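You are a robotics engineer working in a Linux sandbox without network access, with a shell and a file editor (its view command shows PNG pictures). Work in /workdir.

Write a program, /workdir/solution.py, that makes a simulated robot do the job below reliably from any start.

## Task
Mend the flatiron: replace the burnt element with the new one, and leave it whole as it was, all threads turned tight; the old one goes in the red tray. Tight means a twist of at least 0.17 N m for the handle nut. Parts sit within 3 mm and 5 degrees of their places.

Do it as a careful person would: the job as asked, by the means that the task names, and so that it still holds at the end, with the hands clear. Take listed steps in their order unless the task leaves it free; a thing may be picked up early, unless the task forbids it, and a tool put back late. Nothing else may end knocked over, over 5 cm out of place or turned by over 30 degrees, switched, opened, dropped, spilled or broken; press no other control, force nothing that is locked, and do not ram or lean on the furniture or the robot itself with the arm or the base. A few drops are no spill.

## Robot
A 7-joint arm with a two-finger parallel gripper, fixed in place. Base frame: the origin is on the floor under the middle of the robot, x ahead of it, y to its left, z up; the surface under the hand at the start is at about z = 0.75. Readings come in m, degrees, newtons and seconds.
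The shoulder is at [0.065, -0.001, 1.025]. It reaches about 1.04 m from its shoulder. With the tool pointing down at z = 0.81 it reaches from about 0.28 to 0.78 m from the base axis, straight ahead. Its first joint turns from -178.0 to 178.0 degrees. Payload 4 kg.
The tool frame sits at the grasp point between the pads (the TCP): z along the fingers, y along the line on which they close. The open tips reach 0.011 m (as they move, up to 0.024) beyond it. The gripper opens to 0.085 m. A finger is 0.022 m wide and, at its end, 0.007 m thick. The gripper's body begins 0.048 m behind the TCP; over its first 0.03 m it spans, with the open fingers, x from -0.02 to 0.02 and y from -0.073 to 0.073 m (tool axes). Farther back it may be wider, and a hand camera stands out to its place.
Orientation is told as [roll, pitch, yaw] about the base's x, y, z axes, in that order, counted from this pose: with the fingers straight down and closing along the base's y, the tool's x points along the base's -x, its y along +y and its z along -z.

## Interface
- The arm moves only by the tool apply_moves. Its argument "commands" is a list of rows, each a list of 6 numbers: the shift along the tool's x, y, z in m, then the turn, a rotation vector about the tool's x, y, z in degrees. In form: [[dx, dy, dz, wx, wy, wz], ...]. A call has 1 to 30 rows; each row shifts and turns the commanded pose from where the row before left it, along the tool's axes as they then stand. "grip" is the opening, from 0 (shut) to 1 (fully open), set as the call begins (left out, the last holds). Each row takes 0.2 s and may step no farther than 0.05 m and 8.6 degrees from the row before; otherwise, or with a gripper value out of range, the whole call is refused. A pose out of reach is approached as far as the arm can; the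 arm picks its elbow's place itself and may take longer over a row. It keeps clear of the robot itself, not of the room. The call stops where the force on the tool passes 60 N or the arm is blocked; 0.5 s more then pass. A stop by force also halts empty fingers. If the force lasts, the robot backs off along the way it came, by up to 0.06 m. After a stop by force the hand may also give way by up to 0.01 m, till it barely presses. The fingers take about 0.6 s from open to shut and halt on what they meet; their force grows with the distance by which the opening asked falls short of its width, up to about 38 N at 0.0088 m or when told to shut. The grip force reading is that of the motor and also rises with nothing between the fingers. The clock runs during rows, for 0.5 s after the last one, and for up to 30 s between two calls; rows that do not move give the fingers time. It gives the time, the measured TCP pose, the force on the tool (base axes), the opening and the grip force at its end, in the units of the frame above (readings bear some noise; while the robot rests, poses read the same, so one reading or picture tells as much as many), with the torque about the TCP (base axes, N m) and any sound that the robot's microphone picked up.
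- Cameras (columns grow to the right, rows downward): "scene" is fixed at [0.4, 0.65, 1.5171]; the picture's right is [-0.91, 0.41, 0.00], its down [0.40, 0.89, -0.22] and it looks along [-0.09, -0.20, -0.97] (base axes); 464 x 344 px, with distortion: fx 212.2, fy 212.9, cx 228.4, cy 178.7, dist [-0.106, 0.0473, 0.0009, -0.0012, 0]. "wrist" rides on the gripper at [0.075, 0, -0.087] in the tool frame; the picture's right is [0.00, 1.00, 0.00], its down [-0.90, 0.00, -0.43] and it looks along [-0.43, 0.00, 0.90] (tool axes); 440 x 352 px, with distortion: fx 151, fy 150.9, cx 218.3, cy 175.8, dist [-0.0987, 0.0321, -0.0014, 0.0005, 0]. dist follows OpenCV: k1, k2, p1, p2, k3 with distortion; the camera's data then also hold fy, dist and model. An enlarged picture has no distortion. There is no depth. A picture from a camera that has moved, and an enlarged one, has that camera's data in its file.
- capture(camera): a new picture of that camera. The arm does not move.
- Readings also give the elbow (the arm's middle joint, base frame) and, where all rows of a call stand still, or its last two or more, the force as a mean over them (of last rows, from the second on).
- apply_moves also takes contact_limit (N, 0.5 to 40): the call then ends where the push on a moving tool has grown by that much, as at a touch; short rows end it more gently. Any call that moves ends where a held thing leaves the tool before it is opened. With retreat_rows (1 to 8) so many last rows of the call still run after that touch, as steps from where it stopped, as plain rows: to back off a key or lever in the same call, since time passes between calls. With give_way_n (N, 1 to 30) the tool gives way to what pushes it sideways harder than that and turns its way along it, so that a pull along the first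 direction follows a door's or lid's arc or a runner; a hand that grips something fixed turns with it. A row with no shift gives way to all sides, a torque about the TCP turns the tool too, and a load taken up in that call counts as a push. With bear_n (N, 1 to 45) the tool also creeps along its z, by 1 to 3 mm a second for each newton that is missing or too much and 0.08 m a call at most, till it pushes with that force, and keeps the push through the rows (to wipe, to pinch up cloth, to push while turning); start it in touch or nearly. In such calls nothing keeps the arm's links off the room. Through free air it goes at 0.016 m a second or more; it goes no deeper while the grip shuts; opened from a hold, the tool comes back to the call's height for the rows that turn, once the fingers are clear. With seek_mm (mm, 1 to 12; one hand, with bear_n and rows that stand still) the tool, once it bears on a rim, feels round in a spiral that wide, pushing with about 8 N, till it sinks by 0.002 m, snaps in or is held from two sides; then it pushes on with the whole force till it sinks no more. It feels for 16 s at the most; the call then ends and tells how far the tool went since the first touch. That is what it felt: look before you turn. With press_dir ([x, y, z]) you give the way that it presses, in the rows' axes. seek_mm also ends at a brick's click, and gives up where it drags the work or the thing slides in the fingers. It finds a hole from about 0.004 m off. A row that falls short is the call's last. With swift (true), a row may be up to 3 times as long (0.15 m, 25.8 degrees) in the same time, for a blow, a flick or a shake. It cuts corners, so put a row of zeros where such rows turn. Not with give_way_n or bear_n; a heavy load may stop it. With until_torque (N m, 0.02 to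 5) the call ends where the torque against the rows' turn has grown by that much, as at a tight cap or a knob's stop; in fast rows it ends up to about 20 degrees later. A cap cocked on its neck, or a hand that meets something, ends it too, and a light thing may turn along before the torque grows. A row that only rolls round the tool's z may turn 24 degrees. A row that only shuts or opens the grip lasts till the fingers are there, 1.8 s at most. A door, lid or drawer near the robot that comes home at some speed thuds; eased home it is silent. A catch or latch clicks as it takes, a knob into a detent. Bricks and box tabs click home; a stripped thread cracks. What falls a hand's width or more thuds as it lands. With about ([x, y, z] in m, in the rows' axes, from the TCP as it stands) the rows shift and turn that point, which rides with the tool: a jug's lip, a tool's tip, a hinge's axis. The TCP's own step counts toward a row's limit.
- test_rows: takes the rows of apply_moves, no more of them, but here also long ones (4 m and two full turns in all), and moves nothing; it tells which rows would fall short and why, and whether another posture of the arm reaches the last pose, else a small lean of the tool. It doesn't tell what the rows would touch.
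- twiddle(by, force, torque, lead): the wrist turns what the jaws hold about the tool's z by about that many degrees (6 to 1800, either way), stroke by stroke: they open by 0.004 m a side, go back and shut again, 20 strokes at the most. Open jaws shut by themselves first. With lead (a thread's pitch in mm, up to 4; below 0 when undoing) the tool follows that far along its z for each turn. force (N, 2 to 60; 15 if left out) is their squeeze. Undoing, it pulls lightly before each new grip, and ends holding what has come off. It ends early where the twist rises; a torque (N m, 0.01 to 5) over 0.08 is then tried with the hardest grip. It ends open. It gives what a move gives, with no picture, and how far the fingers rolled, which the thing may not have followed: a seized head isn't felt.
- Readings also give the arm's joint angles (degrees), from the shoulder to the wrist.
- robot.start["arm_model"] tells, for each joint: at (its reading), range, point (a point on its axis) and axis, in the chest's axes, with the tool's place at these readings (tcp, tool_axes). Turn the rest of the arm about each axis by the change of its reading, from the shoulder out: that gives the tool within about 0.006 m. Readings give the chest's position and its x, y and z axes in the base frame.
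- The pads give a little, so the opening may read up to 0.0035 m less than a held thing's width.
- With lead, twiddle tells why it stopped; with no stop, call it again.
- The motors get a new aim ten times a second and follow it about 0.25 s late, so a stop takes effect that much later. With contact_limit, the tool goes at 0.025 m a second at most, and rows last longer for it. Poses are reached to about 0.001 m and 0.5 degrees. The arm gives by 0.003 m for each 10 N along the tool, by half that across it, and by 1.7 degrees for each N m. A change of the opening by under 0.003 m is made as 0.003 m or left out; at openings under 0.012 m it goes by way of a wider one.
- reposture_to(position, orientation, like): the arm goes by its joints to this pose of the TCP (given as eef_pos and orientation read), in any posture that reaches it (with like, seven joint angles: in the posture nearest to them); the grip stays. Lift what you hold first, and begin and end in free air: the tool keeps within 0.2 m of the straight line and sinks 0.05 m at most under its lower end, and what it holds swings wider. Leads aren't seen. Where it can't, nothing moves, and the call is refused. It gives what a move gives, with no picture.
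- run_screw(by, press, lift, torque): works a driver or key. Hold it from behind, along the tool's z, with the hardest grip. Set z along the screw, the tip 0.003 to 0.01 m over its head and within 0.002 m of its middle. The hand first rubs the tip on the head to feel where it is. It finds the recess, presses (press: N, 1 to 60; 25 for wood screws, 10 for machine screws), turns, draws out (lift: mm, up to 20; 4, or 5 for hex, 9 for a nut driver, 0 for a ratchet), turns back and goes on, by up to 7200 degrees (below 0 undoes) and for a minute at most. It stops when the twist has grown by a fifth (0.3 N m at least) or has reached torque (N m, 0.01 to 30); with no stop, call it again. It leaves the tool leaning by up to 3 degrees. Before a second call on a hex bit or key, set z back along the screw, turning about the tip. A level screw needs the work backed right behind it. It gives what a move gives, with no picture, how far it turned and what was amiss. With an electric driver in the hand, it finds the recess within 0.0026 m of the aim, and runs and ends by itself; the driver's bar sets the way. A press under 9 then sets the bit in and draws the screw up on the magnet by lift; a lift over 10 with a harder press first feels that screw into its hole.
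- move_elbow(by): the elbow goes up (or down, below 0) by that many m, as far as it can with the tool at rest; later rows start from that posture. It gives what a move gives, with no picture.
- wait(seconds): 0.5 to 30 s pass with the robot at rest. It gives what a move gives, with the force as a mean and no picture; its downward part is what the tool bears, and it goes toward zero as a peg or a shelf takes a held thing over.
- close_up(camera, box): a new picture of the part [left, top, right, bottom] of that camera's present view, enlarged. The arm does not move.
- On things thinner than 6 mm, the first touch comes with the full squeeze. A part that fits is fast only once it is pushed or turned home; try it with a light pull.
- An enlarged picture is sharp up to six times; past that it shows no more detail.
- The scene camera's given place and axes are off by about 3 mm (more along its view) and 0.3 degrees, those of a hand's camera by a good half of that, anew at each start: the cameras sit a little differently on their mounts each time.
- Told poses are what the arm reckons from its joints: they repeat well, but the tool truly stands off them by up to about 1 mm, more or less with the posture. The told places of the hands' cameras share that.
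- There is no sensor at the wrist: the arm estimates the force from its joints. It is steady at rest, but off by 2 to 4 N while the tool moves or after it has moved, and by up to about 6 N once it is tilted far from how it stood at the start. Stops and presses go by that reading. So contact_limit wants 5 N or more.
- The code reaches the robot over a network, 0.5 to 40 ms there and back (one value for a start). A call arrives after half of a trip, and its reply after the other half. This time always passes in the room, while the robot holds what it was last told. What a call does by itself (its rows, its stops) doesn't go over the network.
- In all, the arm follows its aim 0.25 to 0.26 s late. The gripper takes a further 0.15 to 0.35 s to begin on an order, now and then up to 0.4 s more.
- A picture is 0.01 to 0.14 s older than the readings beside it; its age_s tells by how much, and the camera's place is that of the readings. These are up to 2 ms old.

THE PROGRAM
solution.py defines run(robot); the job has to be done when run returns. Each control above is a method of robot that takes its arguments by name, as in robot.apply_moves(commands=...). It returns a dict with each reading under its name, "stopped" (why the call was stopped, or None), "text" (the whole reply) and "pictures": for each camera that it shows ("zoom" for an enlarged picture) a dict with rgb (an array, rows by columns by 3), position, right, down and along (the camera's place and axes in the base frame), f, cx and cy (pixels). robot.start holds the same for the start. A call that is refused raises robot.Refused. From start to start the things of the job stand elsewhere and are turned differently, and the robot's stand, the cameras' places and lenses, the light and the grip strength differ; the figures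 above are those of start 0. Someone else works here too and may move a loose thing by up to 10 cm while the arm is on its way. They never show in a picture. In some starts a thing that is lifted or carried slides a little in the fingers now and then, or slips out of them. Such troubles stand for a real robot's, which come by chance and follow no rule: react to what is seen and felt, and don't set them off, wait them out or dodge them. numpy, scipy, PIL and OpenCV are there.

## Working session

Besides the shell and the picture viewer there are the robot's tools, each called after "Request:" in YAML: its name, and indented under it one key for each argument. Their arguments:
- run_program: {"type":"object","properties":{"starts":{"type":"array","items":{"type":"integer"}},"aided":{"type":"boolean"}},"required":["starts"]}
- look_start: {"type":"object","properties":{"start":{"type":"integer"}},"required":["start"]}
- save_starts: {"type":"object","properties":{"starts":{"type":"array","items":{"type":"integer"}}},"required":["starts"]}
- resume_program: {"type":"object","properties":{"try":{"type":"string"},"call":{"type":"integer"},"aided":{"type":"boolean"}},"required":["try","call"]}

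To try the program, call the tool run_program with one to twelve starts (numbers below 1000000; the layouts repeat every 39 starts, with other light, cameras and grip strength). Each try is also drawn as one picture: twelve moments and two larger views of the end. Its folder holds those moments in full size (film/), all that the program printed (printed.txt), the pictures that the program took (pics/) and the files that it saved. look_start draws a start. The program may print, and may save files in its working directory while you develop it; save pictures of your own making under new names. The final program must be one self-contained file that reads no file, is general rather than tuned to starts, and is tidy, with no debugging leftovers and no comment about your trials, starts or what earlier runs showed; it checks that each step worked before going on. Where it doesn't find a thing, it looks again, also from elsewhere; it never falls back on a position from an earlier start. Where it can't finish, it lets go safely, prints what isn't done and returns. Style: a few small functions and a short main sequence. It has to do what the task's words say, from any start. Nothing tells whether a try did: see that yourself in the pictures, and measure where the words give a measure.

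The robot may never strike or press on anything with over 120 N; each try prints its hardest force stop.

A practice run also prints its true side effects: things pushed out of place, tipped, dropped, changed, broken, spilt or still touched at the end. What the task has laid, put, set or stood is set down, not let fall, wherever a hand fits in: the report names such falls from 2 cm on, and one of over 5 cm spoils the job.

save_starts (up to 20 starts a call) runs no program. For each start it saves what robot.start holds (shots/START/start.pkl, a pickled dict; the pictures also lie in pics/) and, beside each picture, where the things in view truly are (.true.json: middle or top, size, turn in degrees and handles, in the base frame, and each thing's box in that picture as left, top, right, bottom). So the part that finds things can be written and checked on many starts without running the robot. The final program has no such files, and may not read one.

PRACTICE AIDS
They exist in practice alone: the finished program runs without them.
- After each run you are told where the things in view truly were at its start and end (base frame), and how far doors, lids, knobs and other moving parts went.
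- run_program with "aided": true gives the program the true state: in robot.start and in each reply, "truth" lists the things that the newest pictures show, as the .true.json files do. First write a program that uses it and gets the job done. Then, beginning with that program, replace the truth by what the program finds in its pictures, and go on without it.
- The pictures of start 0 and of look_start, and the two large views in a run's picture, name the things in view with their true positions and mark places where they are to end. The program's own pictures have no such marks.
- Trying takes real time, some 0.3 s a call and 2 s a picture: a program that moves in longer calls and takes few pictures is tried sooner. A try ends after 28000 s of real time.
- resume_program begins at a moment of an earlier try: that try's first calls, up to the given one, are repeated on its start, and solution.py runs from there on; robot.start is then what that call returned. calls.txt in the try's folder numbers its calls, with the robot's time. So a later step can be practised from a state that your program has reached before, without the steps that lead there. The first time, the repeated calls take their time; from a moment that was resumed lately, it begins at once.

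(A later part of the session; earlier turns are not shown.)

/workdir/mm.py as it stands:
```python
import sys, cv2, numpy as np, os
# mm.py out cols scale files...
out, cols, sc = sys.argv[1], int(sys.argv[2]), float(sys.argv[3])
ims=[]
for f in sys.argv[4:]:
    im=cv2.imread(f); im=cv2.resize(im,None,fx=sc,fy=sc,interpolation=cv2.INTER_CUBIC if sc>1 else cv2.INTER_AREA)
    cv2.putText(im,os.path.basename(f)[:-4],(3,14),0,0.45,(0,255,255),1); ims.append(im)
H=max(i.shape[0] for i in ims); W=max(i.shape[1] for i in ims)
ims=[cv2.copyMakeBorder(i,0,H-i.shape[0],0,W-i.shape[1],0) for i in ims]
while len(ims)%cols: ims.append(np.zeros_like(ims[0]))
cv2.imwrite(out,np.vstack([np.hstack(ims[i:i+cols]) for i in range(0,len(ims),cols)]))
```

Request:
run_program:
  starts: [1,5,6,2,35,22]

```text
start 1: the program ran to its end; ended at 81 s after 58 calls; force stops 0; side effects: none; picture: runs/016_start1/film.png
truly, at the start (base frame, m): iron soleplate middle [0.522, 0.309, 0.799], turned -137.0 degrees; iron hood middle [0.523, 0.309, 0.782], turned -137.0 degrees; iron handle middle [0.53, 0.317, 0.814], turned -137.0 degrees; new element middle [0.416, 0.461, 0.76], turned 175.0 degrees; handle nut middle [0.564, 0.348, 0.846], turned -137.0 degrees; handle nut middle [0.497, 0.285, 0.846], turned -137.0 degrees; red tray top [0.747, 0.283, 0.754], turned 145.0 degrees
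truly, at the end (base frame, m): iron soleplate middle [0.522, 0.309, 0.799], turned -137.0 degrees; iron hood middle [0.523, 0.309, 0.782], turned -137.0 degrees; iron handle middle [0.53, 0.317, 0.814], turned -137.0 degrees; new element middle [0.416, 0.461, 0.76], turned 175.0 degrees; handle nut middle [0.564, 0.348, 0.846], turned -137.0 degrees; handle nut middle [0.497, 0.285, 0.846], turned -137.0 degrees; red tray top [0.747, 0.283, 0.754], turned 145.0 degrees
.1   0.1   0.0 None
  up 32.5 [-30.0, 62.2, -19.1, 34.9, 16.9, 84.5, 173.7]   0.1   0.5   0.4   0.0   0.0  -0.0 None
tw 0 37.8 [-22.6, 60.7, 9.1, 36.1, -7.9, 83.5, 2.9]   0.3  -0.5  -0.9   0.1   0.1  -0.0 None
tw -170 42.8 [-15.4, 62.6, 36.6, 36.8, -32.1, 86.7, -158.7]  -0.3   0.4  -1.0   0.2  -0.0  -0.0 None
tw -179.5 43.7 [-15.3, 62.9, 37.9, 36.2, -33.2, 87.3, -168.1]   0.5   0.1   0.4   0.1  -0.0  -0.2 None
clock: 43.7 | eef_pos: [0.6768, -0.2875, 0.8854] | orientation: [0.1, 0.0, -24.7] | force: [0.4, -2.9, 0.5] | wrist_torque: [0.51, 0.01, 0.11] | opening: 0.0851 | finger_force: 0.0 | joint angles: [-15.3, 62.9, 37.
  down 45.0 [-13.9, 67.3, 36.5, 44.0, -34.2, 76.3, -165.1]  -0.5  -0.7   0.2  -0.2   0.2   0.4 None
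  up 46.2 [-15.1, 62.6, 37.5, 37.0, -32.6, 86.6, -168.2]  -0.2  -0.9  -0.7  -0.2  -0.1  -0.3 None
back 51.7 [-23.2, 61.0, 7.4, 35.3, -6.8, 84.1, 23.0]  -0.2   0.0  -0.2  -0.3  -0.0   0.4 None
open loop  -0.4  -0.1  -1.0  -0.4  -0.1   0.3
open loop   0.6  -0.8  -0.2  -0.4  -0.1   0.2
open loop  -0.2  -0.6   0.3  -0.3  -0.0   0.2
open loop   0.5  -0.7  -0.1  -0.4  -0.1   0.2
open loop  -0.4  -0.1   0.3  -0.3  -0.0   0.2
open loop  -0.6  -0.7  -0.6  -0.3  -0.1   0.3
open loop   0.0  -0.7   0.2  -0.3  -0.1   0.2
open loop  -0.4  -0.3  -0.6  -0.3  -0.1   0.2
closed loop  -0.4  -0.7  -0.6  -0.0   0.2   0.2
closed loop  -0.3   0.2   0.0   0.2  -0.1   0.2
closed loop   0.1  -0.1  -0.3   0.2  -0.1  -0.3
closed loop  -0.0   0.1   1.0  -0.2   0.3   0.2
closed loop   0.4  -0.6  -1.0  -0.2  -0.5  -0.3
closed loop  -0.1   0.5  -0.8   0.2  -0.2   0.2
closed loop  -0.3   0.1   1.2  -0.2   0.3   0.2
closed loop  -0.3  -0.7  -0.1   0.3  -0.0  -0.3
x steps  -0.1   0.1   0.3   0.0  -0.0   0.0
x steps   1.3   0.9  -0.3  -0.1  -0.0   0.0
x steps   1.1   0.9  -0.1   0.0  -0.0   0.0
x steps   1.1   0.8  -0.2   0.0  -0.0   0.0
x steps   2.3   0.2  -0.1   0.0  -0.0   0.0
x steps   2.6   0.7   0.1   0.0  -0.0   0.0
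x steps   2.7   0.8  -0.1  -0.1  -0.0   0.0
x steps   2.7   0.8  -0.1  -0.1  -0.0   0.0
y steps   3.1   1.5  -0.4  -0.1  -0.0   0.0
y steps   3.1   1.4  -0.4   0.0  -0.0   0.0
y steps   3.1   1.4  -0.5  -0.1  -0.0   0.0
y steps   3.3   2.9  -0.1   0.0  -0.0   0.0
y steps   3.3   2.8  -0.3  -0.1  -0.0   0.0
y steps   3.3   2.8  -0.2   0.0  -0.0   0.0
y steps   3.3   2.8  -0.2   0.0  -0.0   0.0
y steps   3.4   4.3  -0.3  -0.1  -0.0   0.0
wait   3.3   4.2  -0.3  -0.1  -0.0   0.0
wait   3.3   4.2  -0.3  -0.1  -0.0   0.0
wait   3.3   4.2  -0.3  -0.1  -0.0   0.0

start 5: the program ran to its end; ended at 81 s after 58 calls; force stops 0; side effects: none; picture: runs/016_start5/film.png
truly, at the start (base frame, m): iron soleplate middle [0.485, 0.429, 0.799], turned -123.0 degrees; iron hood middle [0.485, 0.43, 0.782], turned -123.0 degrees; iron handle middle [0.491, 0.439, 0.814], turned -123.0 degrees; new element middle [0.287, 0.544, 0.76], turned 62.0 degrees; handle nut middle [0.516, 0.477, 0.846], turned -123.0 degrees; handle nut middle [0.466, 0.4, 0.846], turned -123.0 degrees; red tray top [0.662, 0.326, 0.754], turned 139.0 degrees
truly, at the end (base frame, m): iron soleplate middle [0.485, 0.429, 0.799], turned -123.0 degrees; iron hood middle [0.485, 0.43, 0.782], turned -123.0 degrees; iron handle middle [0.491, 0.439, 0.814], turned -123.0 degrees; new element middle [0.287, 0.544, 0.76], turned 62.0 degrees; handle nut middle [0.516, 0.477, 0.846], turned -123.0 degrees; handle nut middle [0.466, 0.4, 0.846], turned -123.0 degrees; red tray top [0.662, 0.326, 0.754], turned 139.0 degrees
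  -0.1  -0.0   0.1 None
  up 34.7 [-40.1, 51.4, -33.2, 63.8, 26.5, 71.8, 163.5]  -0.5  -1.2   0.6   0.2  -0.0  -0.0 None
tw 0 39.8 [-21.0, 47.2, 8.7, 64.6, -6.9, 68.9, 4.4]   0.2   0.1   0.5  -0.1  -0.3  -0.1 None
tw -170 44.9 [-4.3, 52.7, 46.7, 65.8, -36.5, 75.5, -147.4]   0.7   0.3   0.0  -0.1  -0.0   0.1 None
tw -179.5 45.8 [-3.5, 53.0, 48.6, 66.2, -38.1, 76.0, -156.0]  -0.3   0.7   0.1  -0.1  -0.0   0.1 None
clock: 45.8 | eef_pos: [0.6038, -0.2528, 0.8851] | orientation: [-0.1, 0.0, -24.4] | force: [-1.1, -0.1, 0.2] | wrist_torque: [-0.37, -0.13, -0.18] | opening: 0.0853 | finger_force: 0.1 | joint angles: [-3.5, 53.0,
  down 46.9 [-4.1, 59.2, 45.3, 71.3, -41.9, 65.9, -152.7]  -0.4  -1.2  -0.4  -0.1  -0.0   0.1 None
  up 48.0 [-3.0, 53.1, 49.5, 66.5, -38.8, 76.0, -155.9]   0.1   0.7   0.8  -0.1  -0.4  -0.3 None
back 53.5 [-23.8, 47.1, 3.1, 64.7, -2.7, 68.5, 22.1]   0.3  -0.0   0.1  -0.3  -0.0   0.2 None
open loop  -0.9  -0.4   0.4  -0.3  -0.1  -0.0
open loop  -0.3  -0.4   0.4  -0.3  -0.1  -0.0
open loop  -0.3  -0.5   0.0  -0.3  -0.1  -0.0
open loop  -0.6  -0.2   0.8  -0.3   0.0  -0.0
open loop  -0.3  -0.5   0.1  -0.3  -0.1  -0.0
open loop  -0.2  -0.2   0.1  -0.3  -0.1  -0.0
open loop  -0.1  -1.0   0.4  -0.3   0.0  -0.0
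open loop  -0.0  -0.9  -0.2  -0.3  -0.1  -0.0
closed loop  -0.0  -0.8  -0.3   0.0  -0.1   0.1
closed loop   0.1   1.1  -0.1  -0.2   0.1   0.0
closed loop  -0.0   0.1  -0.4  -0.2   0.1   0.0
closed loop  -0.2  -0.6   0.6   0.5  -0.0  -0.0
closed loop   0.2   0.1   0.1  -0.2   0.1   0.0
closed loop  -0.0   0.1  -0.3   0.1  -0.3   0.0
closed loop  -0.4   0.2   0.0  -0.2   0.2   0.0
closed loop   0.6  -0.4   0.0   0.2  -0.2   0.1
x steps  -0.2   0.3   0.5  -0.0   0.1  -0.1
x steps  -0.2   0.2   0.4  -0.0   0.1  -0.1
x steps   1.5  -0.1  -0.0  -0.0  -0.0  -0.1
x steps   1.0  -0.2   0.3  -0.0  -0.0  -0.1
x steps   1.0  -0.2   0.3  -0.0  -0.0  -0.1
x steps   2.0   0.6   0.1  -0.0  -0.0  -0.1
x steps   2.2  -0.3   0.2  -0.0  -0.0  -0.0
x steps   2.2  -0.2   0.4  -0.0   0.1  -0.1
y steps   3.2   0.7   0.1  -0.0  -0.0  -0.1
y steps   2.6   1.4   0.4  -0.0  -0.0  -0.1
y steps   2.6   1.2   0.2  -0.0  -0.0  -0.1
y steps   2.6   1.2   0.2  -0.0  -0.0  -0.1
y steps   2.8   2.9   0.5  -0.0   0.1  -0.1
y steps   2.8   2.6   0.3  -0.0  -0.0  -0.1
y steps   2.7   2.6   0.4  -0.0  -0.0  -0.1
y steps   2.7   2.6   0.4  -0.0  -0.0  -0.1
wait   2.7   2.6   0.4  -0.0  -0.0  -0.1
wait   2.8   2.6   0.4  -0.0  -0.0  -0.1
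wait   2.8   2.6   0.4  -0.0  -0.0  -0.1

start 6: the program ran to its end; ended at 83 s after 58 calls; force stops 0; side effects: none; picture: runs/016_start6/film.png
truly, at the start (base frame, m): iron soleplate middle [0.478, 0.406, 0.799], turned -121.0 degrees; iron hood middle [0.479, 0.406, 0.782], turned -121.0 degrees; iron handle middle [0.484, 0.415, 0.814], turned -121.0 degrees; new element middle [0.331, 0.544, 0.76], turned 62.0 degrees; handle nut middle [0.508, 0.454, 0.846], turned -121.0 degrees; handle nut middle [0.46, 0.376, 0.846], turned -121.0 degrees; red tray top [0.69, 0.301, 0.754], turned 131.0 degrees
truly, at the end (base frame, m): iron soleplate middle [0.478, 0.406, 0.799], turned -121.0 degrees; iron hood middle [0.479, 0.406, 0.782], turned -121.0 degrees; iron handle middle [0.484, 0.415, 0.814], turned -121.0 degrees; new element middle [0.331, 0.544, 0.76], turned 62.0 degrees; handle nut middle [0.508, 0.454, 0.846], turned -121.0 degrees; handle nut middle [0.46, 0.376, 0.846], turned -121.0 degrees; red tray top [0.69, 0.301, 0.754], turned 131.0 degrees
   0.0   0.0  -0.1 None
  up 34.5 [-39.6, 51.3, -32.2, 64.0, 26.0, 71.3, 163.5]   0.1  -1.0  -2.0   0.0   0.0  -0.2 None
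tw 0 39.6 [-20.8, 47.2, 9.4, 64.5, -7.4, 69.0, 4.8]  -0.5   0.6   1.5  -0.1  -0.1  -0.1 None
tw -170 44.5 [-4.2, 52.7, 47.0, 66.2, -37.0, 75.4, -147.0]   0.3  -0.3  -0.9  -0.0  -0.1  -0.0 None
tw -179.5 46.2 [-3.6, 53.1, 48.8, 66.1, -38.4, 76.2, -155.4]  -0.1  -0.3   0.5   0.1  -0.1   0.4 None
clock: 46.2 | eef_pos: [0.6036, -0.2538, 0.8855] | orientation: [0.1, -0.1, -24.1] | force: [0.3, 1.2, -0.7] | wrist_torque: [0.01, -0.26, -0.16] | opening: 0.0853 | finger_force: 0.0 | joint angles: [-3.6, 53.1, 4
  down 47.4 [-3.3, 60.0, 47.3, 70.8, -43.3, 67.2, -152.5]  -0.4  -0.6   0.2  -0.3   0.3  -0.1 None
  up 48.5 [-3.1, 53.4, 49.9, 66.2, -39.3, 76.5, -155.5]   0.1   0.5   0.3   0.1  -0.1  -0.2 None
back 54.0 [-23.3, 47.1, 3.7, 64.6, -2.9, 68.4, 22.1]  -0.1   0.1  -0.3   0.0  -0.1   0.1 None
open loop  -0.1  -0.5   0.0  -0.0  -0.1  -0.0
open loop  -0.2  -0.3  -0.5  -0.0  -0.1  -0.1
open loop  -0.3  -0.4  -0.5  -0.0  -0.2  -0.1
open loop  -0.3  -0.2  -0.2  -0.0  -0.1  -0.1
open loop  -0.1  -0.3   0.1  -0.0  -0.1  -0.1
open loop  -0.3  -0.1  -0.6  -0.0  -0.2  -0.1
open loop  -0.8   0.2  -0.3  -0.0  -0.1  -0.1
open loop  -0.3  -0.1  -0.6  -0.0  -0.1  -0.1
closed loop  -0.0  -0.2  -0.5   0.1   0.1  -0.1
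closed loop  -0.4   0.1  -0.3  -0.2  -0.3  -0.1
closed loop  -0.4  -0.2   1.0   0.1   0.2  -0.1
closed loop   1.6   0.4  -0.5   0.0   0.1  -0.1
closed loop  -0.8   0.1   0.7  -0.1  -0.0   0.3
closed loop   0.0  -0.6  -1.0  -0.1  -0.1   0.3
closed loop   0.2   0.7   0.7  -0.1  -0.1  -0.2
closed loop  -0.2  -0.3   0.1   0.1   0.2  -0.2
x steps  -0.0   0.1  -0.1  -0.0   0.1  -0.0
x steps  -0.1   0.1  -0.0  -0.0   0.1  -0.0
x steps   0.9  -0.2  -0.1  -0.0   0.1  -0.0
x steps   1.2   0.7   0.0  -0.0   0.1  -0.0
x steps   1.7   0.5   0.2  -0.0   0.1  -0.0
x steps   2.1   0.5  -0.5  -0.0   0.1  -0.0
x steps   2.7  -0.3  -0.3  -0.0   0.1  -0.0
x steps   2.7  -0.3  -0.2  -0.0   0.1  -0.0
y steps   3.4   0.6  -0.4  -0.0   0.1  -0.0
y steps   3.3   0.6  -0.3  -0.0   0.1  -0.0
y steps   3.3   0.6  -0.3  -0.0   0.1  -0.0
y steps   2.8   2.2  -0.2  -0.0   0.1  -0.0
y steps   2.8   2.1  -0.3  -0.0   0.1  -0.0
y steps   2.7   2.2  -0.2  -0.0   0.1  -0.0
y steps   3.1   3.0  -0.1  -0.0   0.1  -0.0
y steps   3.2   2.9   0.0  -0.0   0.1  -0.0
wait   3.2   2.9  -0.1  -0.0   0.1  -0.0
wait   3.2   2.9  -0.1  -0.0   0.1  -0.0
wait   3.2   2.9  -0.1  -0.0   0.1  -0.0

start 2: the program ran to its end; ended at 81 s after 58 calls; force stops 0; side effects: none; picture: runs/016_start2/film.png
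truly, at the start (base frame, m): iron soleplate middle [0.336, 0.377, 0.799], turned 165.0 degrees; iron hood middle [0.337, 0.377, 0.782], turned 165.0 degrees; iron handle middle [0.347, 0.374, 0.814], turned 165.0 degrees; new element middle [0.075, 0.528, 0.76], turned -50.0 degrees; handle nut middle [0.391, 0.362, 0.846], turned 165.0 degrees; handle nut middle [0.302, 0.386, 0.846], turned 165.0 degrees; red tray top [0.568, 0.235, 0.754], turned 145.0 degrees; red tray middle [0.568, 0.235, 0.764], turned -35.0 degrees
truly, at the end (base frame, m): iron soleplate middle [0.336, 0.377, 0.799], turned 165.0 degrees; iron hood middle [0.337, 0.377, 0.782], turned 165.0 degrees; iron handle middle [0.347, 0.374, 0.814], turned 165.0 degrees; new element middle [0.075, 0.528, 0.76], turned -50.0 degrees; handle nut middle [0.391, 0.362, 0.846], turned 165.0 degrees; handle nut middle [0.302, 0.386, 0.846], turned 165.0 degrees; red tray top [0.568, 0.235, 0.754], turned 145.0 degrees
 -0.0  -0.1  -0.4 None
  up 33.3 [-38.9, 50.9, -31.0, 64.0, 25.0, 71.2, 164.0]  -0.0   0.3  -0.5   0.0   0.0  -0.2 None
tw 0 38.5 [-20.1, 47.2, 10.6, 64.9, -8.3, 68.6, 5.3]  -0.1  -0.0  -0.1   0.0   0.0  -0.1 None
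tw -170 43.4 [-3.2, 53.3, 49.2, 66.1, -38.5, 76.2, -146.2]   0.3   1.1   0.0  -0.2  -0.0   0.2 None
tw -179.5 44.5 [-3.0, 54.0, 51.0, 65.8, -40.0, 77.2, -154.9]  -0.4  -1.1  -0.5   0.0   0.2  -0.0 None
clock: 44.5 | eef_pos: [0.603, -0.2544, 0.8845] | orientation: [0.0, 0.2, -24.5] | force: [2.0, -1.5, -0.7] | wrist_torque: [0.34, 0.42, 0.03] | opening: 0.0853 | finger_force: 0.1 | joint angles: [-3.0, 54.0, 51.0
  down 45.6 [-3.2, 59.8, 47.5, 71.5, -44.1, 66.6, -151.6]   0.6   0.1   0.5   0.1  -0.3   0.1 None
  up 46.7 [-3.0, 53.6, 50.3, 66.0, -39.6, 76.7, -155.2]   0.3   0.2  -0.2  -0.0  -0.1  -0.0 None
back 52.2 [-22.5, 47.2, 5.5, 64.6, -4.3, 68.5, 23.0]  -0.7  -0.1  -0.4   0.0  -0.1   0.2 None
open loop   0.5  -0.4  -0.3  -0.1  -0.1  -0.0
open loop  -0.5  -0.4  -0.5  -0.1  -0.1  -0.0
open loop  -0.4  -0.7  -0.1  -0.1  -0.1  -0.0
open loop  -1.1  -0.4  -0.6  -0.1  -0.1  -0.0
open loop  -0.3  -0.4  -0.7  -0.1  -0.1  -0.0
open loop  -0.4  -0.2  -0.5  -0.1  -0.1  -0.0
open loop  -0.2  -0.7  -0.3  -0.1  -0.1  -0.0
open loop  -0.3  -0.7  -0.7  -0.1  -0.1  -0.0
closed loop   0.2   0.6   0.3  -0.1  -0.1  -0.0
closed loop  -0.1  -0.1  -0.4  -0.1  -0.1  -0.0
closed loop  -0.1   0.0   0.6   0.4   0.3  -0.0
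closed loop   0.4  -0.5  -0.6  -0.1  -0.1  -0.0
closed loop  -0.2   0.0   0.0  -0.1   0.0  -0.0
closed loop  -0.2   0.0   0.5  -0.1   0.0  -0.0
closed loop   0.0   0.5  -0.3  -0.1   0.0  -0.0
closed loop   0.2  -0.6  -0.1  -0.1   0.0  -0.0
x steps  -0.1   0.2   0.2   0.0   0.0   0.0
x steps   0.7   0.7   0.2   0.0   0.0   0.0
x steps   0.6   0.7   0.3   0.0   0.0   0.0
x steps   1.4  -0.2  -0.0   0.0   0.0   0.0
x steps   2.2   0.4   0.1   0.0   0.0   0.0
x steps   2.1   0.3   0.2   0.0   0.0   0.0
x steps   2.2   0.3   0.1   0.0   0.0   0.0
x steps   3.2   1.0   0.2   0.0   0.0   0.0
y steps   3.2   1.0   0.2   0.0   0.0   0.0
y steps   3.2   1.0   0.2   0.0   0.0   0.0
y steps   3.2   1.0   0.2   0.0   0.0   0.0
y steps   3.6   2.5   0.4   0.0   0.0   0.0
y steps   3.6   2.4   0.3   0.0   0.0   0.0
y steps   3.6   2.4   0.4   0.0   0.0   0.0
y steps   2.7   3.1   0.4   0.0   0.0   0.0
y steps   2.7   3.1   0.3   0.0   0.0   0.0
wait   2.7   3.1   0.4   0.0   0.0   0.0
wait   2.7   3.1   0.4   0.0   0.0   0.0
wait   2.7   3.1   0.4   0.0   0.0   0.0

start 35: the program ran to its end; ended at 82 s after 58 calls; force stops 0; side effects: none; picture: runs/016_start35/film.png
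truly, at the start (base frame, m): iron soleplate middle [0.451, 0.391, 0.799], turned -117.0 degrees; iron hood middle [0.451, 0.392, 0.782], turned -117.0 degrees; iron handle middle [0.456, 0.401, 0.814], turned -117.0 degrees; new element middle [0.227, 0.525, 0.76], turned -58.0 degrees; handle nut middle [0.477, 0.442, 0.846], turned -117.0 degrees; handle nut middle [0.435, 0.36, 0.846], turned -117.0 degrees; red tray top [0.736, 0.234, 0.754], turned 125.0 degrees; red tray middle [0.736, 0.234, 0.764], turned -55.0 degrees
truly, at the end (base frame, m): iron soleplate middle [0.451, 0.391, 0.799], turned -117.0 degrees; iron hood middle [0.451, 0.392, 0.782], turned -117.0 degrees; iron handle middle [0.456, 0.401, 0.814], turned -117.0 degrees; new element middle [0.227, 0.525, 0.76], turned -58.0 degrees; handle nut middle [0.477, 0.442, 0.846], turned -117.0 degrees; handle nut middle [0.435, 0.36, 0.846], turned -117.0 degrees; red tray top [0.736, 0.234, 0.754], turned 125.0 degrees
-0.2  -0.1   0.2   0.2 None
  up 34.6 [-47.5, 40.4, -37.8, 88.5, 27.3, 60.4, 157.3]  -0.2  -0.2   1.1  -0.1  -0.2   0.1 None
tw 0 39.8 [-19.7, 34.8, 8.8, 89.3, -6.3, 56.5, 5.1]  -0.6  -0.5   0.9  -0.2  -0.1  -0.3 None
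tw -170 44.7 [6.3, 43.0, 53.7, 91.0, -37.0, 65.2, -138.9]  -0.2   0.7  -0.2  -0.3  -0.1   0.1 None
tw -179.5 45.6 [6.7, 44.0, 55.7, 90.6, -38.9, 66.7, -146.8]   0.3  -0.2   0.4   0.2  -0.0  -0.0 None
clock: 45.6 | eef_pos: [0.5134, -0.2116, 0.8854] | orientation: [0.2, 0.0, -24.5] | force: [1.8, 0.3, 2.0] | wrist_torque: [0.05, 0.29, -0.14] | opening: 0.0853 | finger_force: 0.1 | joint angles: [6.7, 44.0, 55.7,
  down 46.7 [3.8, 51.3, 49.9, 95.3, -46.1, 56.3, -141.5]  -0.1  -0.5   0.4   0.3   0.1   0.1 None
  up 47.8 [7.1, 43.8, 55.7, 90.7, -38.4, 66.3, -147.3]  -0.3   0.8   0.7  -0.2  -0.0   0.1 None
back 53.4 [-22.8, 34.7, 3.6, 89.5, -2.4, 56.0, 22.4]   0.1  -0.5  -0.5   0.0  -0.1   0.3 None
open loop  -0.2  -0.5   0.2   0.0  -0.1   0.1
open loop   0.2  -0.7  -0.7   0.0  -0.1   0.1
open loop   0.3  -0.7  -0.3  -0.1  -0.1   0.1
open loop  -0.2  -0.6  -0.2  -0.1  -0.1   0.1
open loop  -0.6  -0.5  -0.2   0.0   0.0   0.1
open loop   0.1  -0.8   0.0  -0.1  -0.1   0.1
open loop   0.1  -0.7  -0.4  -0.1  -0.1   0.1
open loop  -0.3  -0.5  -0.5   0.0  -0.1   0.1
closed loop  -0.5   0.1  -0.7  -0.1  -0.1   0.1
closed loop   0.3  -0.2  -0.4  -0.0  -0.1  -0.4
closed loop  -0.3  -0.1   0.5   0.2   0.4   0.1
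closed loop  -0.1   0.1  -0.5  -0.1  -0.1   0.1
closed loop  -0.3   0.7   0.4   0.0  -0.1   0.1
closed loop   1.4  -0.2  -0.2   0.0  -0.1   0.1
closed loop  -0.9  -0.2  -0.1   0.0   0.0  -0.4
closed loop   0.3   0.3   0.2   0.0   0.0   0.1
x steps   0.0  -0.1   0.3   0.0   0.0   0.0
x steps   0.0  -0.1   0.3   0.0   0.0   0.0
x steps   0.7  -0.5   0.5   0.0   0.0   0.0
x steps   0.7  -0.5   0.5   0.0   0.0   0.0
x steps   0.7  -0.5   0.4   0.0   0.0   0.0
x steps   2.2   0.2   0.4   0.0   0.0   0.0
x steps   2.2   0.1   0.4   0.0   0.0   0.0
x steps   3.3  -0.5   0.2   0.0   0.0   0.0
y steps   3.1  -0.4   0.3   0.0   0.0   0.0
y steps   2.8   1.0   0.4   0.0   0.0   0.0
y steps   2.8   0.9   0.4   0.0   0.0   0.0
y steps   2.7   0.9   0.4   0.0   0.0   0.0
y steps   3.1   1.8   0.5   0.0   0.0   0.0
y steps   3.1   1.7   0.6   0.0   0.0   0.0
y steps   2.6   2.6   0.5   0.0   0.0   0.0
y steps   2.7   3.1   0.2   0.0   0.0   0.0
wait   2.6   3.1   0.3   0.0   0.0   0.0
wait   2.7   3.1   0.2   0.0   0.0   0.0
wait   2.7   3.1   0.2   0.0   0.0   0.0

start 22: the program ran to its end; ended at 84 s after 58 calls; force stops 0; side effects: none; picture: runs/016_start22/film.png
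truly, at the start (base frame, m): iron soleplate middle [0.452, 0.437, 0.799], turned -104.0 degrees; iron hood middle [0.453, 0.438, 0.782], turned -104.0 degrees; iron handle middle [0.455, 0.448, 0.814], turned -104.0 degrees; new element middle [0.388, 0.684, 0.76], turned 113.0 degrees; handle nut middle [0.466, 0.492, 0.846], turned -104.0 degrees; handle nut middle [0.444, 0.403, 0.846], turned -104.0 degrees; red tray top [0.661, 0.336, 0.754], turned 139.0 degrees
truly, at the end (base frame, m): iron soleplate middle [0.452, 0.437, 0.799], turned -104.0 degrees; iron hood middle [0.453, 0.438, 0.782], turned -104.0 degrees; iron handle middle [0.455, 0.448, 0.814], turned -104.0 degrees; new element middle [0.388, 0.684, 0.76], turned 113.0 degrees; handle nut middle [0.466, 0.492, 0.846], turned -104.0 degrees; handle nut middle [0.444, 0.403, 0.846], turned -104.0 degrees; red tray top [0.661, 0.336, 0.754], turned 139.0 degrees
-0.2   0.1   0.3 None
  up 33.3 [-41.1, 37.8, -26.4, 88.6, 19.0, 58.0, 163.7]   0.3  -0.2  -0.4  -0.3   0.0  -0.2 None
tw 0 38.5 [-12.5, 35.4, 20.4, 90.1, -14.1, 57.0, 12.0]  -0.3  -0.0  -0.7  -0.1   0.1  -0.1 None
tw -170 43.5 [9.7, 46.9, 62.6, 91.0, -44.0, 69.7, -133.2]  -0.0  -0.1   0.0   0.2  -0.1   0.1 None
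tw -179.5 44.4 [10.9, 48.7, 65.7, 90.5, -45.8, 71.7, -141.6]   0.1   0.1  -0.2  -0.2   0.3   0.0 None
clock: 44.4 | eef_pos: [0.5133, -0.2113, 0.8848] | orientation: [-0.2, 0.3, -24.5] | force: [1.0, 0.8, 0.6] | wrist_torque: [-0.09, 0.03, 0.09] | opening: 0.0851 | finger_force: 0.0 | joint angles: [10.9, 48.7, 65.
  down 46.3 [8.2, 55.3, 59.1, 95.8, -53.6, 61.6, -136.2]  -0.2   0.9   0.9   0.2  -0.1   0.0 None
  up 48.2 [10.6, 48.6, 65.6, 91.0, -46.4, 71.3, -141.0]   0.1  -0.4  -1.6   0.2  -0.0  -0.0 None
back 53.9 [-15.7, 34.9, 14.9, 89.6, -9.8, 56.8, 28.3]  -0.1   0.4   1.5   0.3  -0.1   0.0 None
open loop  -0.2   0.6   2.4   0.3  -0.1  -0.1
open loop   0.8   1.1   2.4   0.2  -0.1  -0.1
open loop  -0.1   1.2   2.4   0.2  -0.1  -0.1
open loop   0.0   1.2   2.1   0.2  -0.1  -0.1
open loop   0.5   0.7   2.7   0.2  -0.1  -0.1
open loop   0.2   1.3   2.7   0.2  -0.1  -0.1
open loop   0.7   1.1   2.4   0.2  -0.1  -0.2
open loop   0.2   1.1   3.0   0.2  -0.1  -0.1
closed loop   0.5   0.0  -0.7  -0.2   0.2   0.4
closed loop  -0.6  -0.1   0.1  -0.2   0.2  -0.1
closed loop   0.2  -0.3   0.2  -0.0  -0.5  -0.1
closed loop  -0.6   0.5  -0.3   0.2  -0.1  -0.1
closed loop   0.7   0.4   0.1  -0.2   0.1  -0.1
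closed loop  -0.6  -1.0  -0.3  -0.2   0.1   0.4
closed loop   0.0   0.1   0.3   0.2  -0.2  -0.1
closed loop  -0.1   0.1   0.1  -0.2   0.3  -0.1
x steps   0.3   0.4   0.2   0.0  -0.1  -0.0
x steps   0.3   0.4   0.1   0.0  -0.1  -0.0
x steps   1.1  -0.0   0.0   0.0  -0.1  -0.0
x steps   1.7   0.9   0.2   0.0  -0.1  -0.0
x steps   1.7   0.9   0.3   0.0  -0.1  -0.0
x steps   2.4   0.3   0.4   0.0  -0.1  -0.0
x steps   2.4   0.3   0.4   0.0  -0.1  -0.0
x steps   2.8   0.1   0.2   0.0  -0.1  -0.0
y steps   3.3   1.0   0.3   0.0  -0.1  -0.0
y steps   3.3   0.9   0.4   0.0  -0.1  -0.0
y steps   3.3   0.9   0.3   0.0  -0.1  -0.0
y steps   2.9   2.5   0.4   0.0  -0.1  -0.0
y steps   3.0   2.4   0.3   0.0  -0.1  -0.0
y steps   2.9   2.5   0.4   0.0  -0.1  -0.0
y steps   3.6   3.3   0.2   0.0  -0.1  -0.0
y steps   3.5   3.3   0.3   0.0  -0.1  -0.0
wait   3.5   3.2   0.3   0.0  -0.1  -0.0
wait   3.5   3.3   0.3   0.0  -0.1  -0.0
wait   3.5   3.3   0.3   0.0  -0.1  -0.0
```

```bash
cd /workdir && for s in 1 5 6 2 35 22; do head -8 runs/016_start$s/printed.txt | cut -c1-150; done; python3 mm.py view/a.png 3 1.2 $(ls runs/016_start{1,2,22,35}/pics/*.png | grep -v 000_)
```

```text
repo 8.8 [3.0, 19.2, 1.1, 63.9, -0.3, 97.0, 0.5]  -0.1   0.4   0.0   0.0  -0.1   0.1 None
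survey 10.3 [16.6, 21.7, -5.6, 61.6, 2.5, 84.9, -1.8]  -0.2  -0.5   0.5   0.0  -0.1  -0.2 None
survey 12.3 [40.1, 22.4, -16.9, 61.7, 7.7, 84.9, -4.9]   0.6  -0.5  -0.4   0.3   0.0   0.2 None
survey 14.3 [64.3, 23.5, -27.3, 61.5, 12.6, 85.3, -8.5]   0.1   0.1  -0.1   0.2   0.1  -0.2 None
r 0.68
tw 150 27.3 [-29.0, 61.2, -14.3, 36.2, 12.4, 83.1, 145.6]  -0.4   0.3   0.3   0.4  -0.3   0.1 None
tw 170 28.6 [-29.6, 62.1, -17.3, 34.7, 15.3, 84.5, 164.5]   0.3  -0.3  -0.1  -0.1   0.1  -0.3 None
tw 179.5 30.2 [-29.9, 62.2, -18.8, 35.0, 16.7, 84.5, 173.8]  -0.5  -0.1   0.0   0.0   0.1  -0.0 None
repo 9.4 [-3.8, 19.0, 0.0, 64.3, 0.3, 96.7, 0.2]   0.4   0.0   0.1   0.3   0.1   0.2 None
survey 11.9 [14.1, 22.0, -9.0, 61.2, 3.4, 85.1, -2.2]  -1.3   1.6   1.0  -0.5  -0.1  -0.2 None
survey 13.8 [38.9, 23.0, -19.6, 61.2, 9.3, 85.3, -6.3]  -0.7  -0.5  -1.9   0.5  -0.3  -0.1 None
survey 16.6 [62.7, 23.6, -30.0, 61.6, 13.5, 85.2, -8.9]   0.4  -0.5   1.7  -0.1   0.4   0.1 None
r 0.6
tw 150 30.5 [-37.1, 50.0, -26.4, 63.9, 21.3, 70.5, 137.3]   0.6  -0.5  -0.5  -0.1  -0.0   0.3 None
tw 170 31.6 [-38.9, 50.9, -30.8, 64.0, 24.9, 71.2, 154.6]  -0.2  -0.0  -0.2  -0.1   0.0  -0.2 None
tw 179.5 32.5 [-39.8, 51.3, -33.0, 63.9, 26.7, 71.7, 163.4]   0.0  -0.2   0.3  -0.1  -0.1   0.2 None
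repo 9.1 [-0.5, 19.3, 0.9, 63.8, -0.2, 97.1, 0.4]  -0.3   0.0  -0.1   0.1  -0.2  -0.0 None
survey 11.4 [15.5, 21.3, -7.2, 62.3, 3.1, 84.3, -2.0]   0.7   0.2   1.4  -0.0   0.3   0.0 None
survey 13.3 [39.3, 22.7, -18.2, 61.3, 8.2, 85.2, -5.3]  -0.3   0.0  -0.1   0.1  -0.1   0.1 None
survey 16.1 [63.4, 23.9, -28.5, 61.1, 12.7, 85.6, -8.3]  -0.0   0.3   0.2  -0.2  -0.0   0.0 None
r 0.6
tw 150 29.4 [-36.7, 49.9, -25.5, 63.7, 20.5, 70.6, 137.5]   0.7  -0.1   0.8  -0.1   0.0   0.0 None
tw 170 30.5 [-38.5, 50.8, -30.0, 63.7, 24.2, 71.2, 155.2]   0.6   0.4   0.3   0.0   0.0   0.0 None
tw 179.5 31.4 [-39.5, 51.2, -32.1, 64.0, 25.9, 71.4, 163.6]  -0.2  -0.5  -0.9   0.0   0.0  -0.0 None
repo 9.7 [3.1, 19.2, -1.1, 64.1, 0.3, 96.8, 0.1]  -0.1  -0.1  -0.5   0.0   0.0   0.3 None
survey 11.0 [16.1, 22.0, -6.9, 61.3, 3.4, 85.1, -2.7]  -0.5  -1.1  -0.2   0.3  -0.3  -0.5 None
survey 13.1 [39.0, 22.0, -18.2, 62.1, 8.0, 84.5, -5.2]   1.4   1.1   1.4   0.1   0.3  -0.0 None
survey 15.0 [63.6, 23.8, -28.6, 61.2, 13.0, 85.7, -8.4]   0.7  -0.3   0.2  -0.0  -0.1   0.2 None
r 0.6
tw 150 28.2 [-37.0, 49.7, -25.7, 64.6, 20.6, 69.6, 137.1]   0.0  -0.4  -1.6   0.2  -0.2  -0.2 None
tw 170 29.3 [-38.0, 50.6, -28.8, 63.7, 23.1, 71.2, 156.0]  -0.2  -0.0   0.0  -0.0   0.2   0.1 None
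tw 179.5 30.3 [-38.8, 51.0, -30.9, 63.6, 24.9, 71.6, 164.5]   0.2   0.4   0.4  -0.0   0.1   0.2 None
repo 9.8 [0.7, 19.2, 0.0, 64.0, 0.0, 97.0, 0.3]   0.4  -0.0   0.2   0.0  -0.1   0.1 None
survey 11.4 [15.7, 21.8, -7.3, 61.7, 3.4, 84.7, -2.1]  -0.4  -0.3  -0.2   0.3   0.0   0.1 None
survey 13.4 [39.4, 22.6, -18.2, 61.2, 8.3, 85.1, -5.4]  -0.7   0.1   0.7   0.2   0.0   0.0 None
survey 15.4 [63.7, 23.6, -28.5, 61.3, 13.0, 85.4, -8.9]  -0.5  -0.3   0.9   0.1   0.2  -0.3 None
r 0.5
tw 150 30.1 [-42.9, 38.4, -29.6, 88.7, 21.2, 58.6, 132.2]  -1.2  -0.1   0.0  -0.2   0.0  -0.2 None
tw 170 31.2 [-46.3, 39.8, -35.1, 88.5, 25.0, 59.6, 149.8]   0.1  -0.4  -0.3   0.3   0.0   0.1 None
tw 179.5 32.3 [-47.1, 40.5, -37.3, 88.3, 27.0, 60.4, 157.2]   0.4   0.1   0.1  -0.1   0.0  -0.3 None
repo 7.0 [82.6, 19.2, -0.8, 63.9, 0.1, 96.9, 0.1]  -0.1  -0.0   0.1  -0.2  -0.0   0.0 None
survey 10.1 [35.2, 21.8, 25.9, 62.7, -11.0, 85.4, 7.7]   0.0   1.2   1.1   0.1   0.1  -0.1 None
survey 12.8 [58.8, 21.3, 15.1, 62.3, -6.4, 85.0, 4.6]  -0.2   0.1   1.4  -0.0   0.1   0.0 None
survey 14.8 [82.3, 21.2, 3.5, 62.6, -1.0, 84.3, 0.8]   1.1  -0.5  -1.6   0.4   0.0   0.0 None
r 0.5
tw 150 28.2 [-26.3, 34.7, -1.7, 89.4, 1.0, 55.8, 149.4]   0.1   0.3   0.5   0.2   0.0  -0.0 None
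tw 170 29.3 [-29.6, 35.1, -7.2, 89.3, 5.2, 55.9, 165.8]  -0.3  -0.2  -0.5  -0.2  -0.0   0.1 None
tw 179.5 30.2 [-36.6, 36.3, -18.2, 88.8, 12.5, 56.8, 169.1]   0.8  -0.1  -0.1   0.3  -0.1  -0.2 None
```

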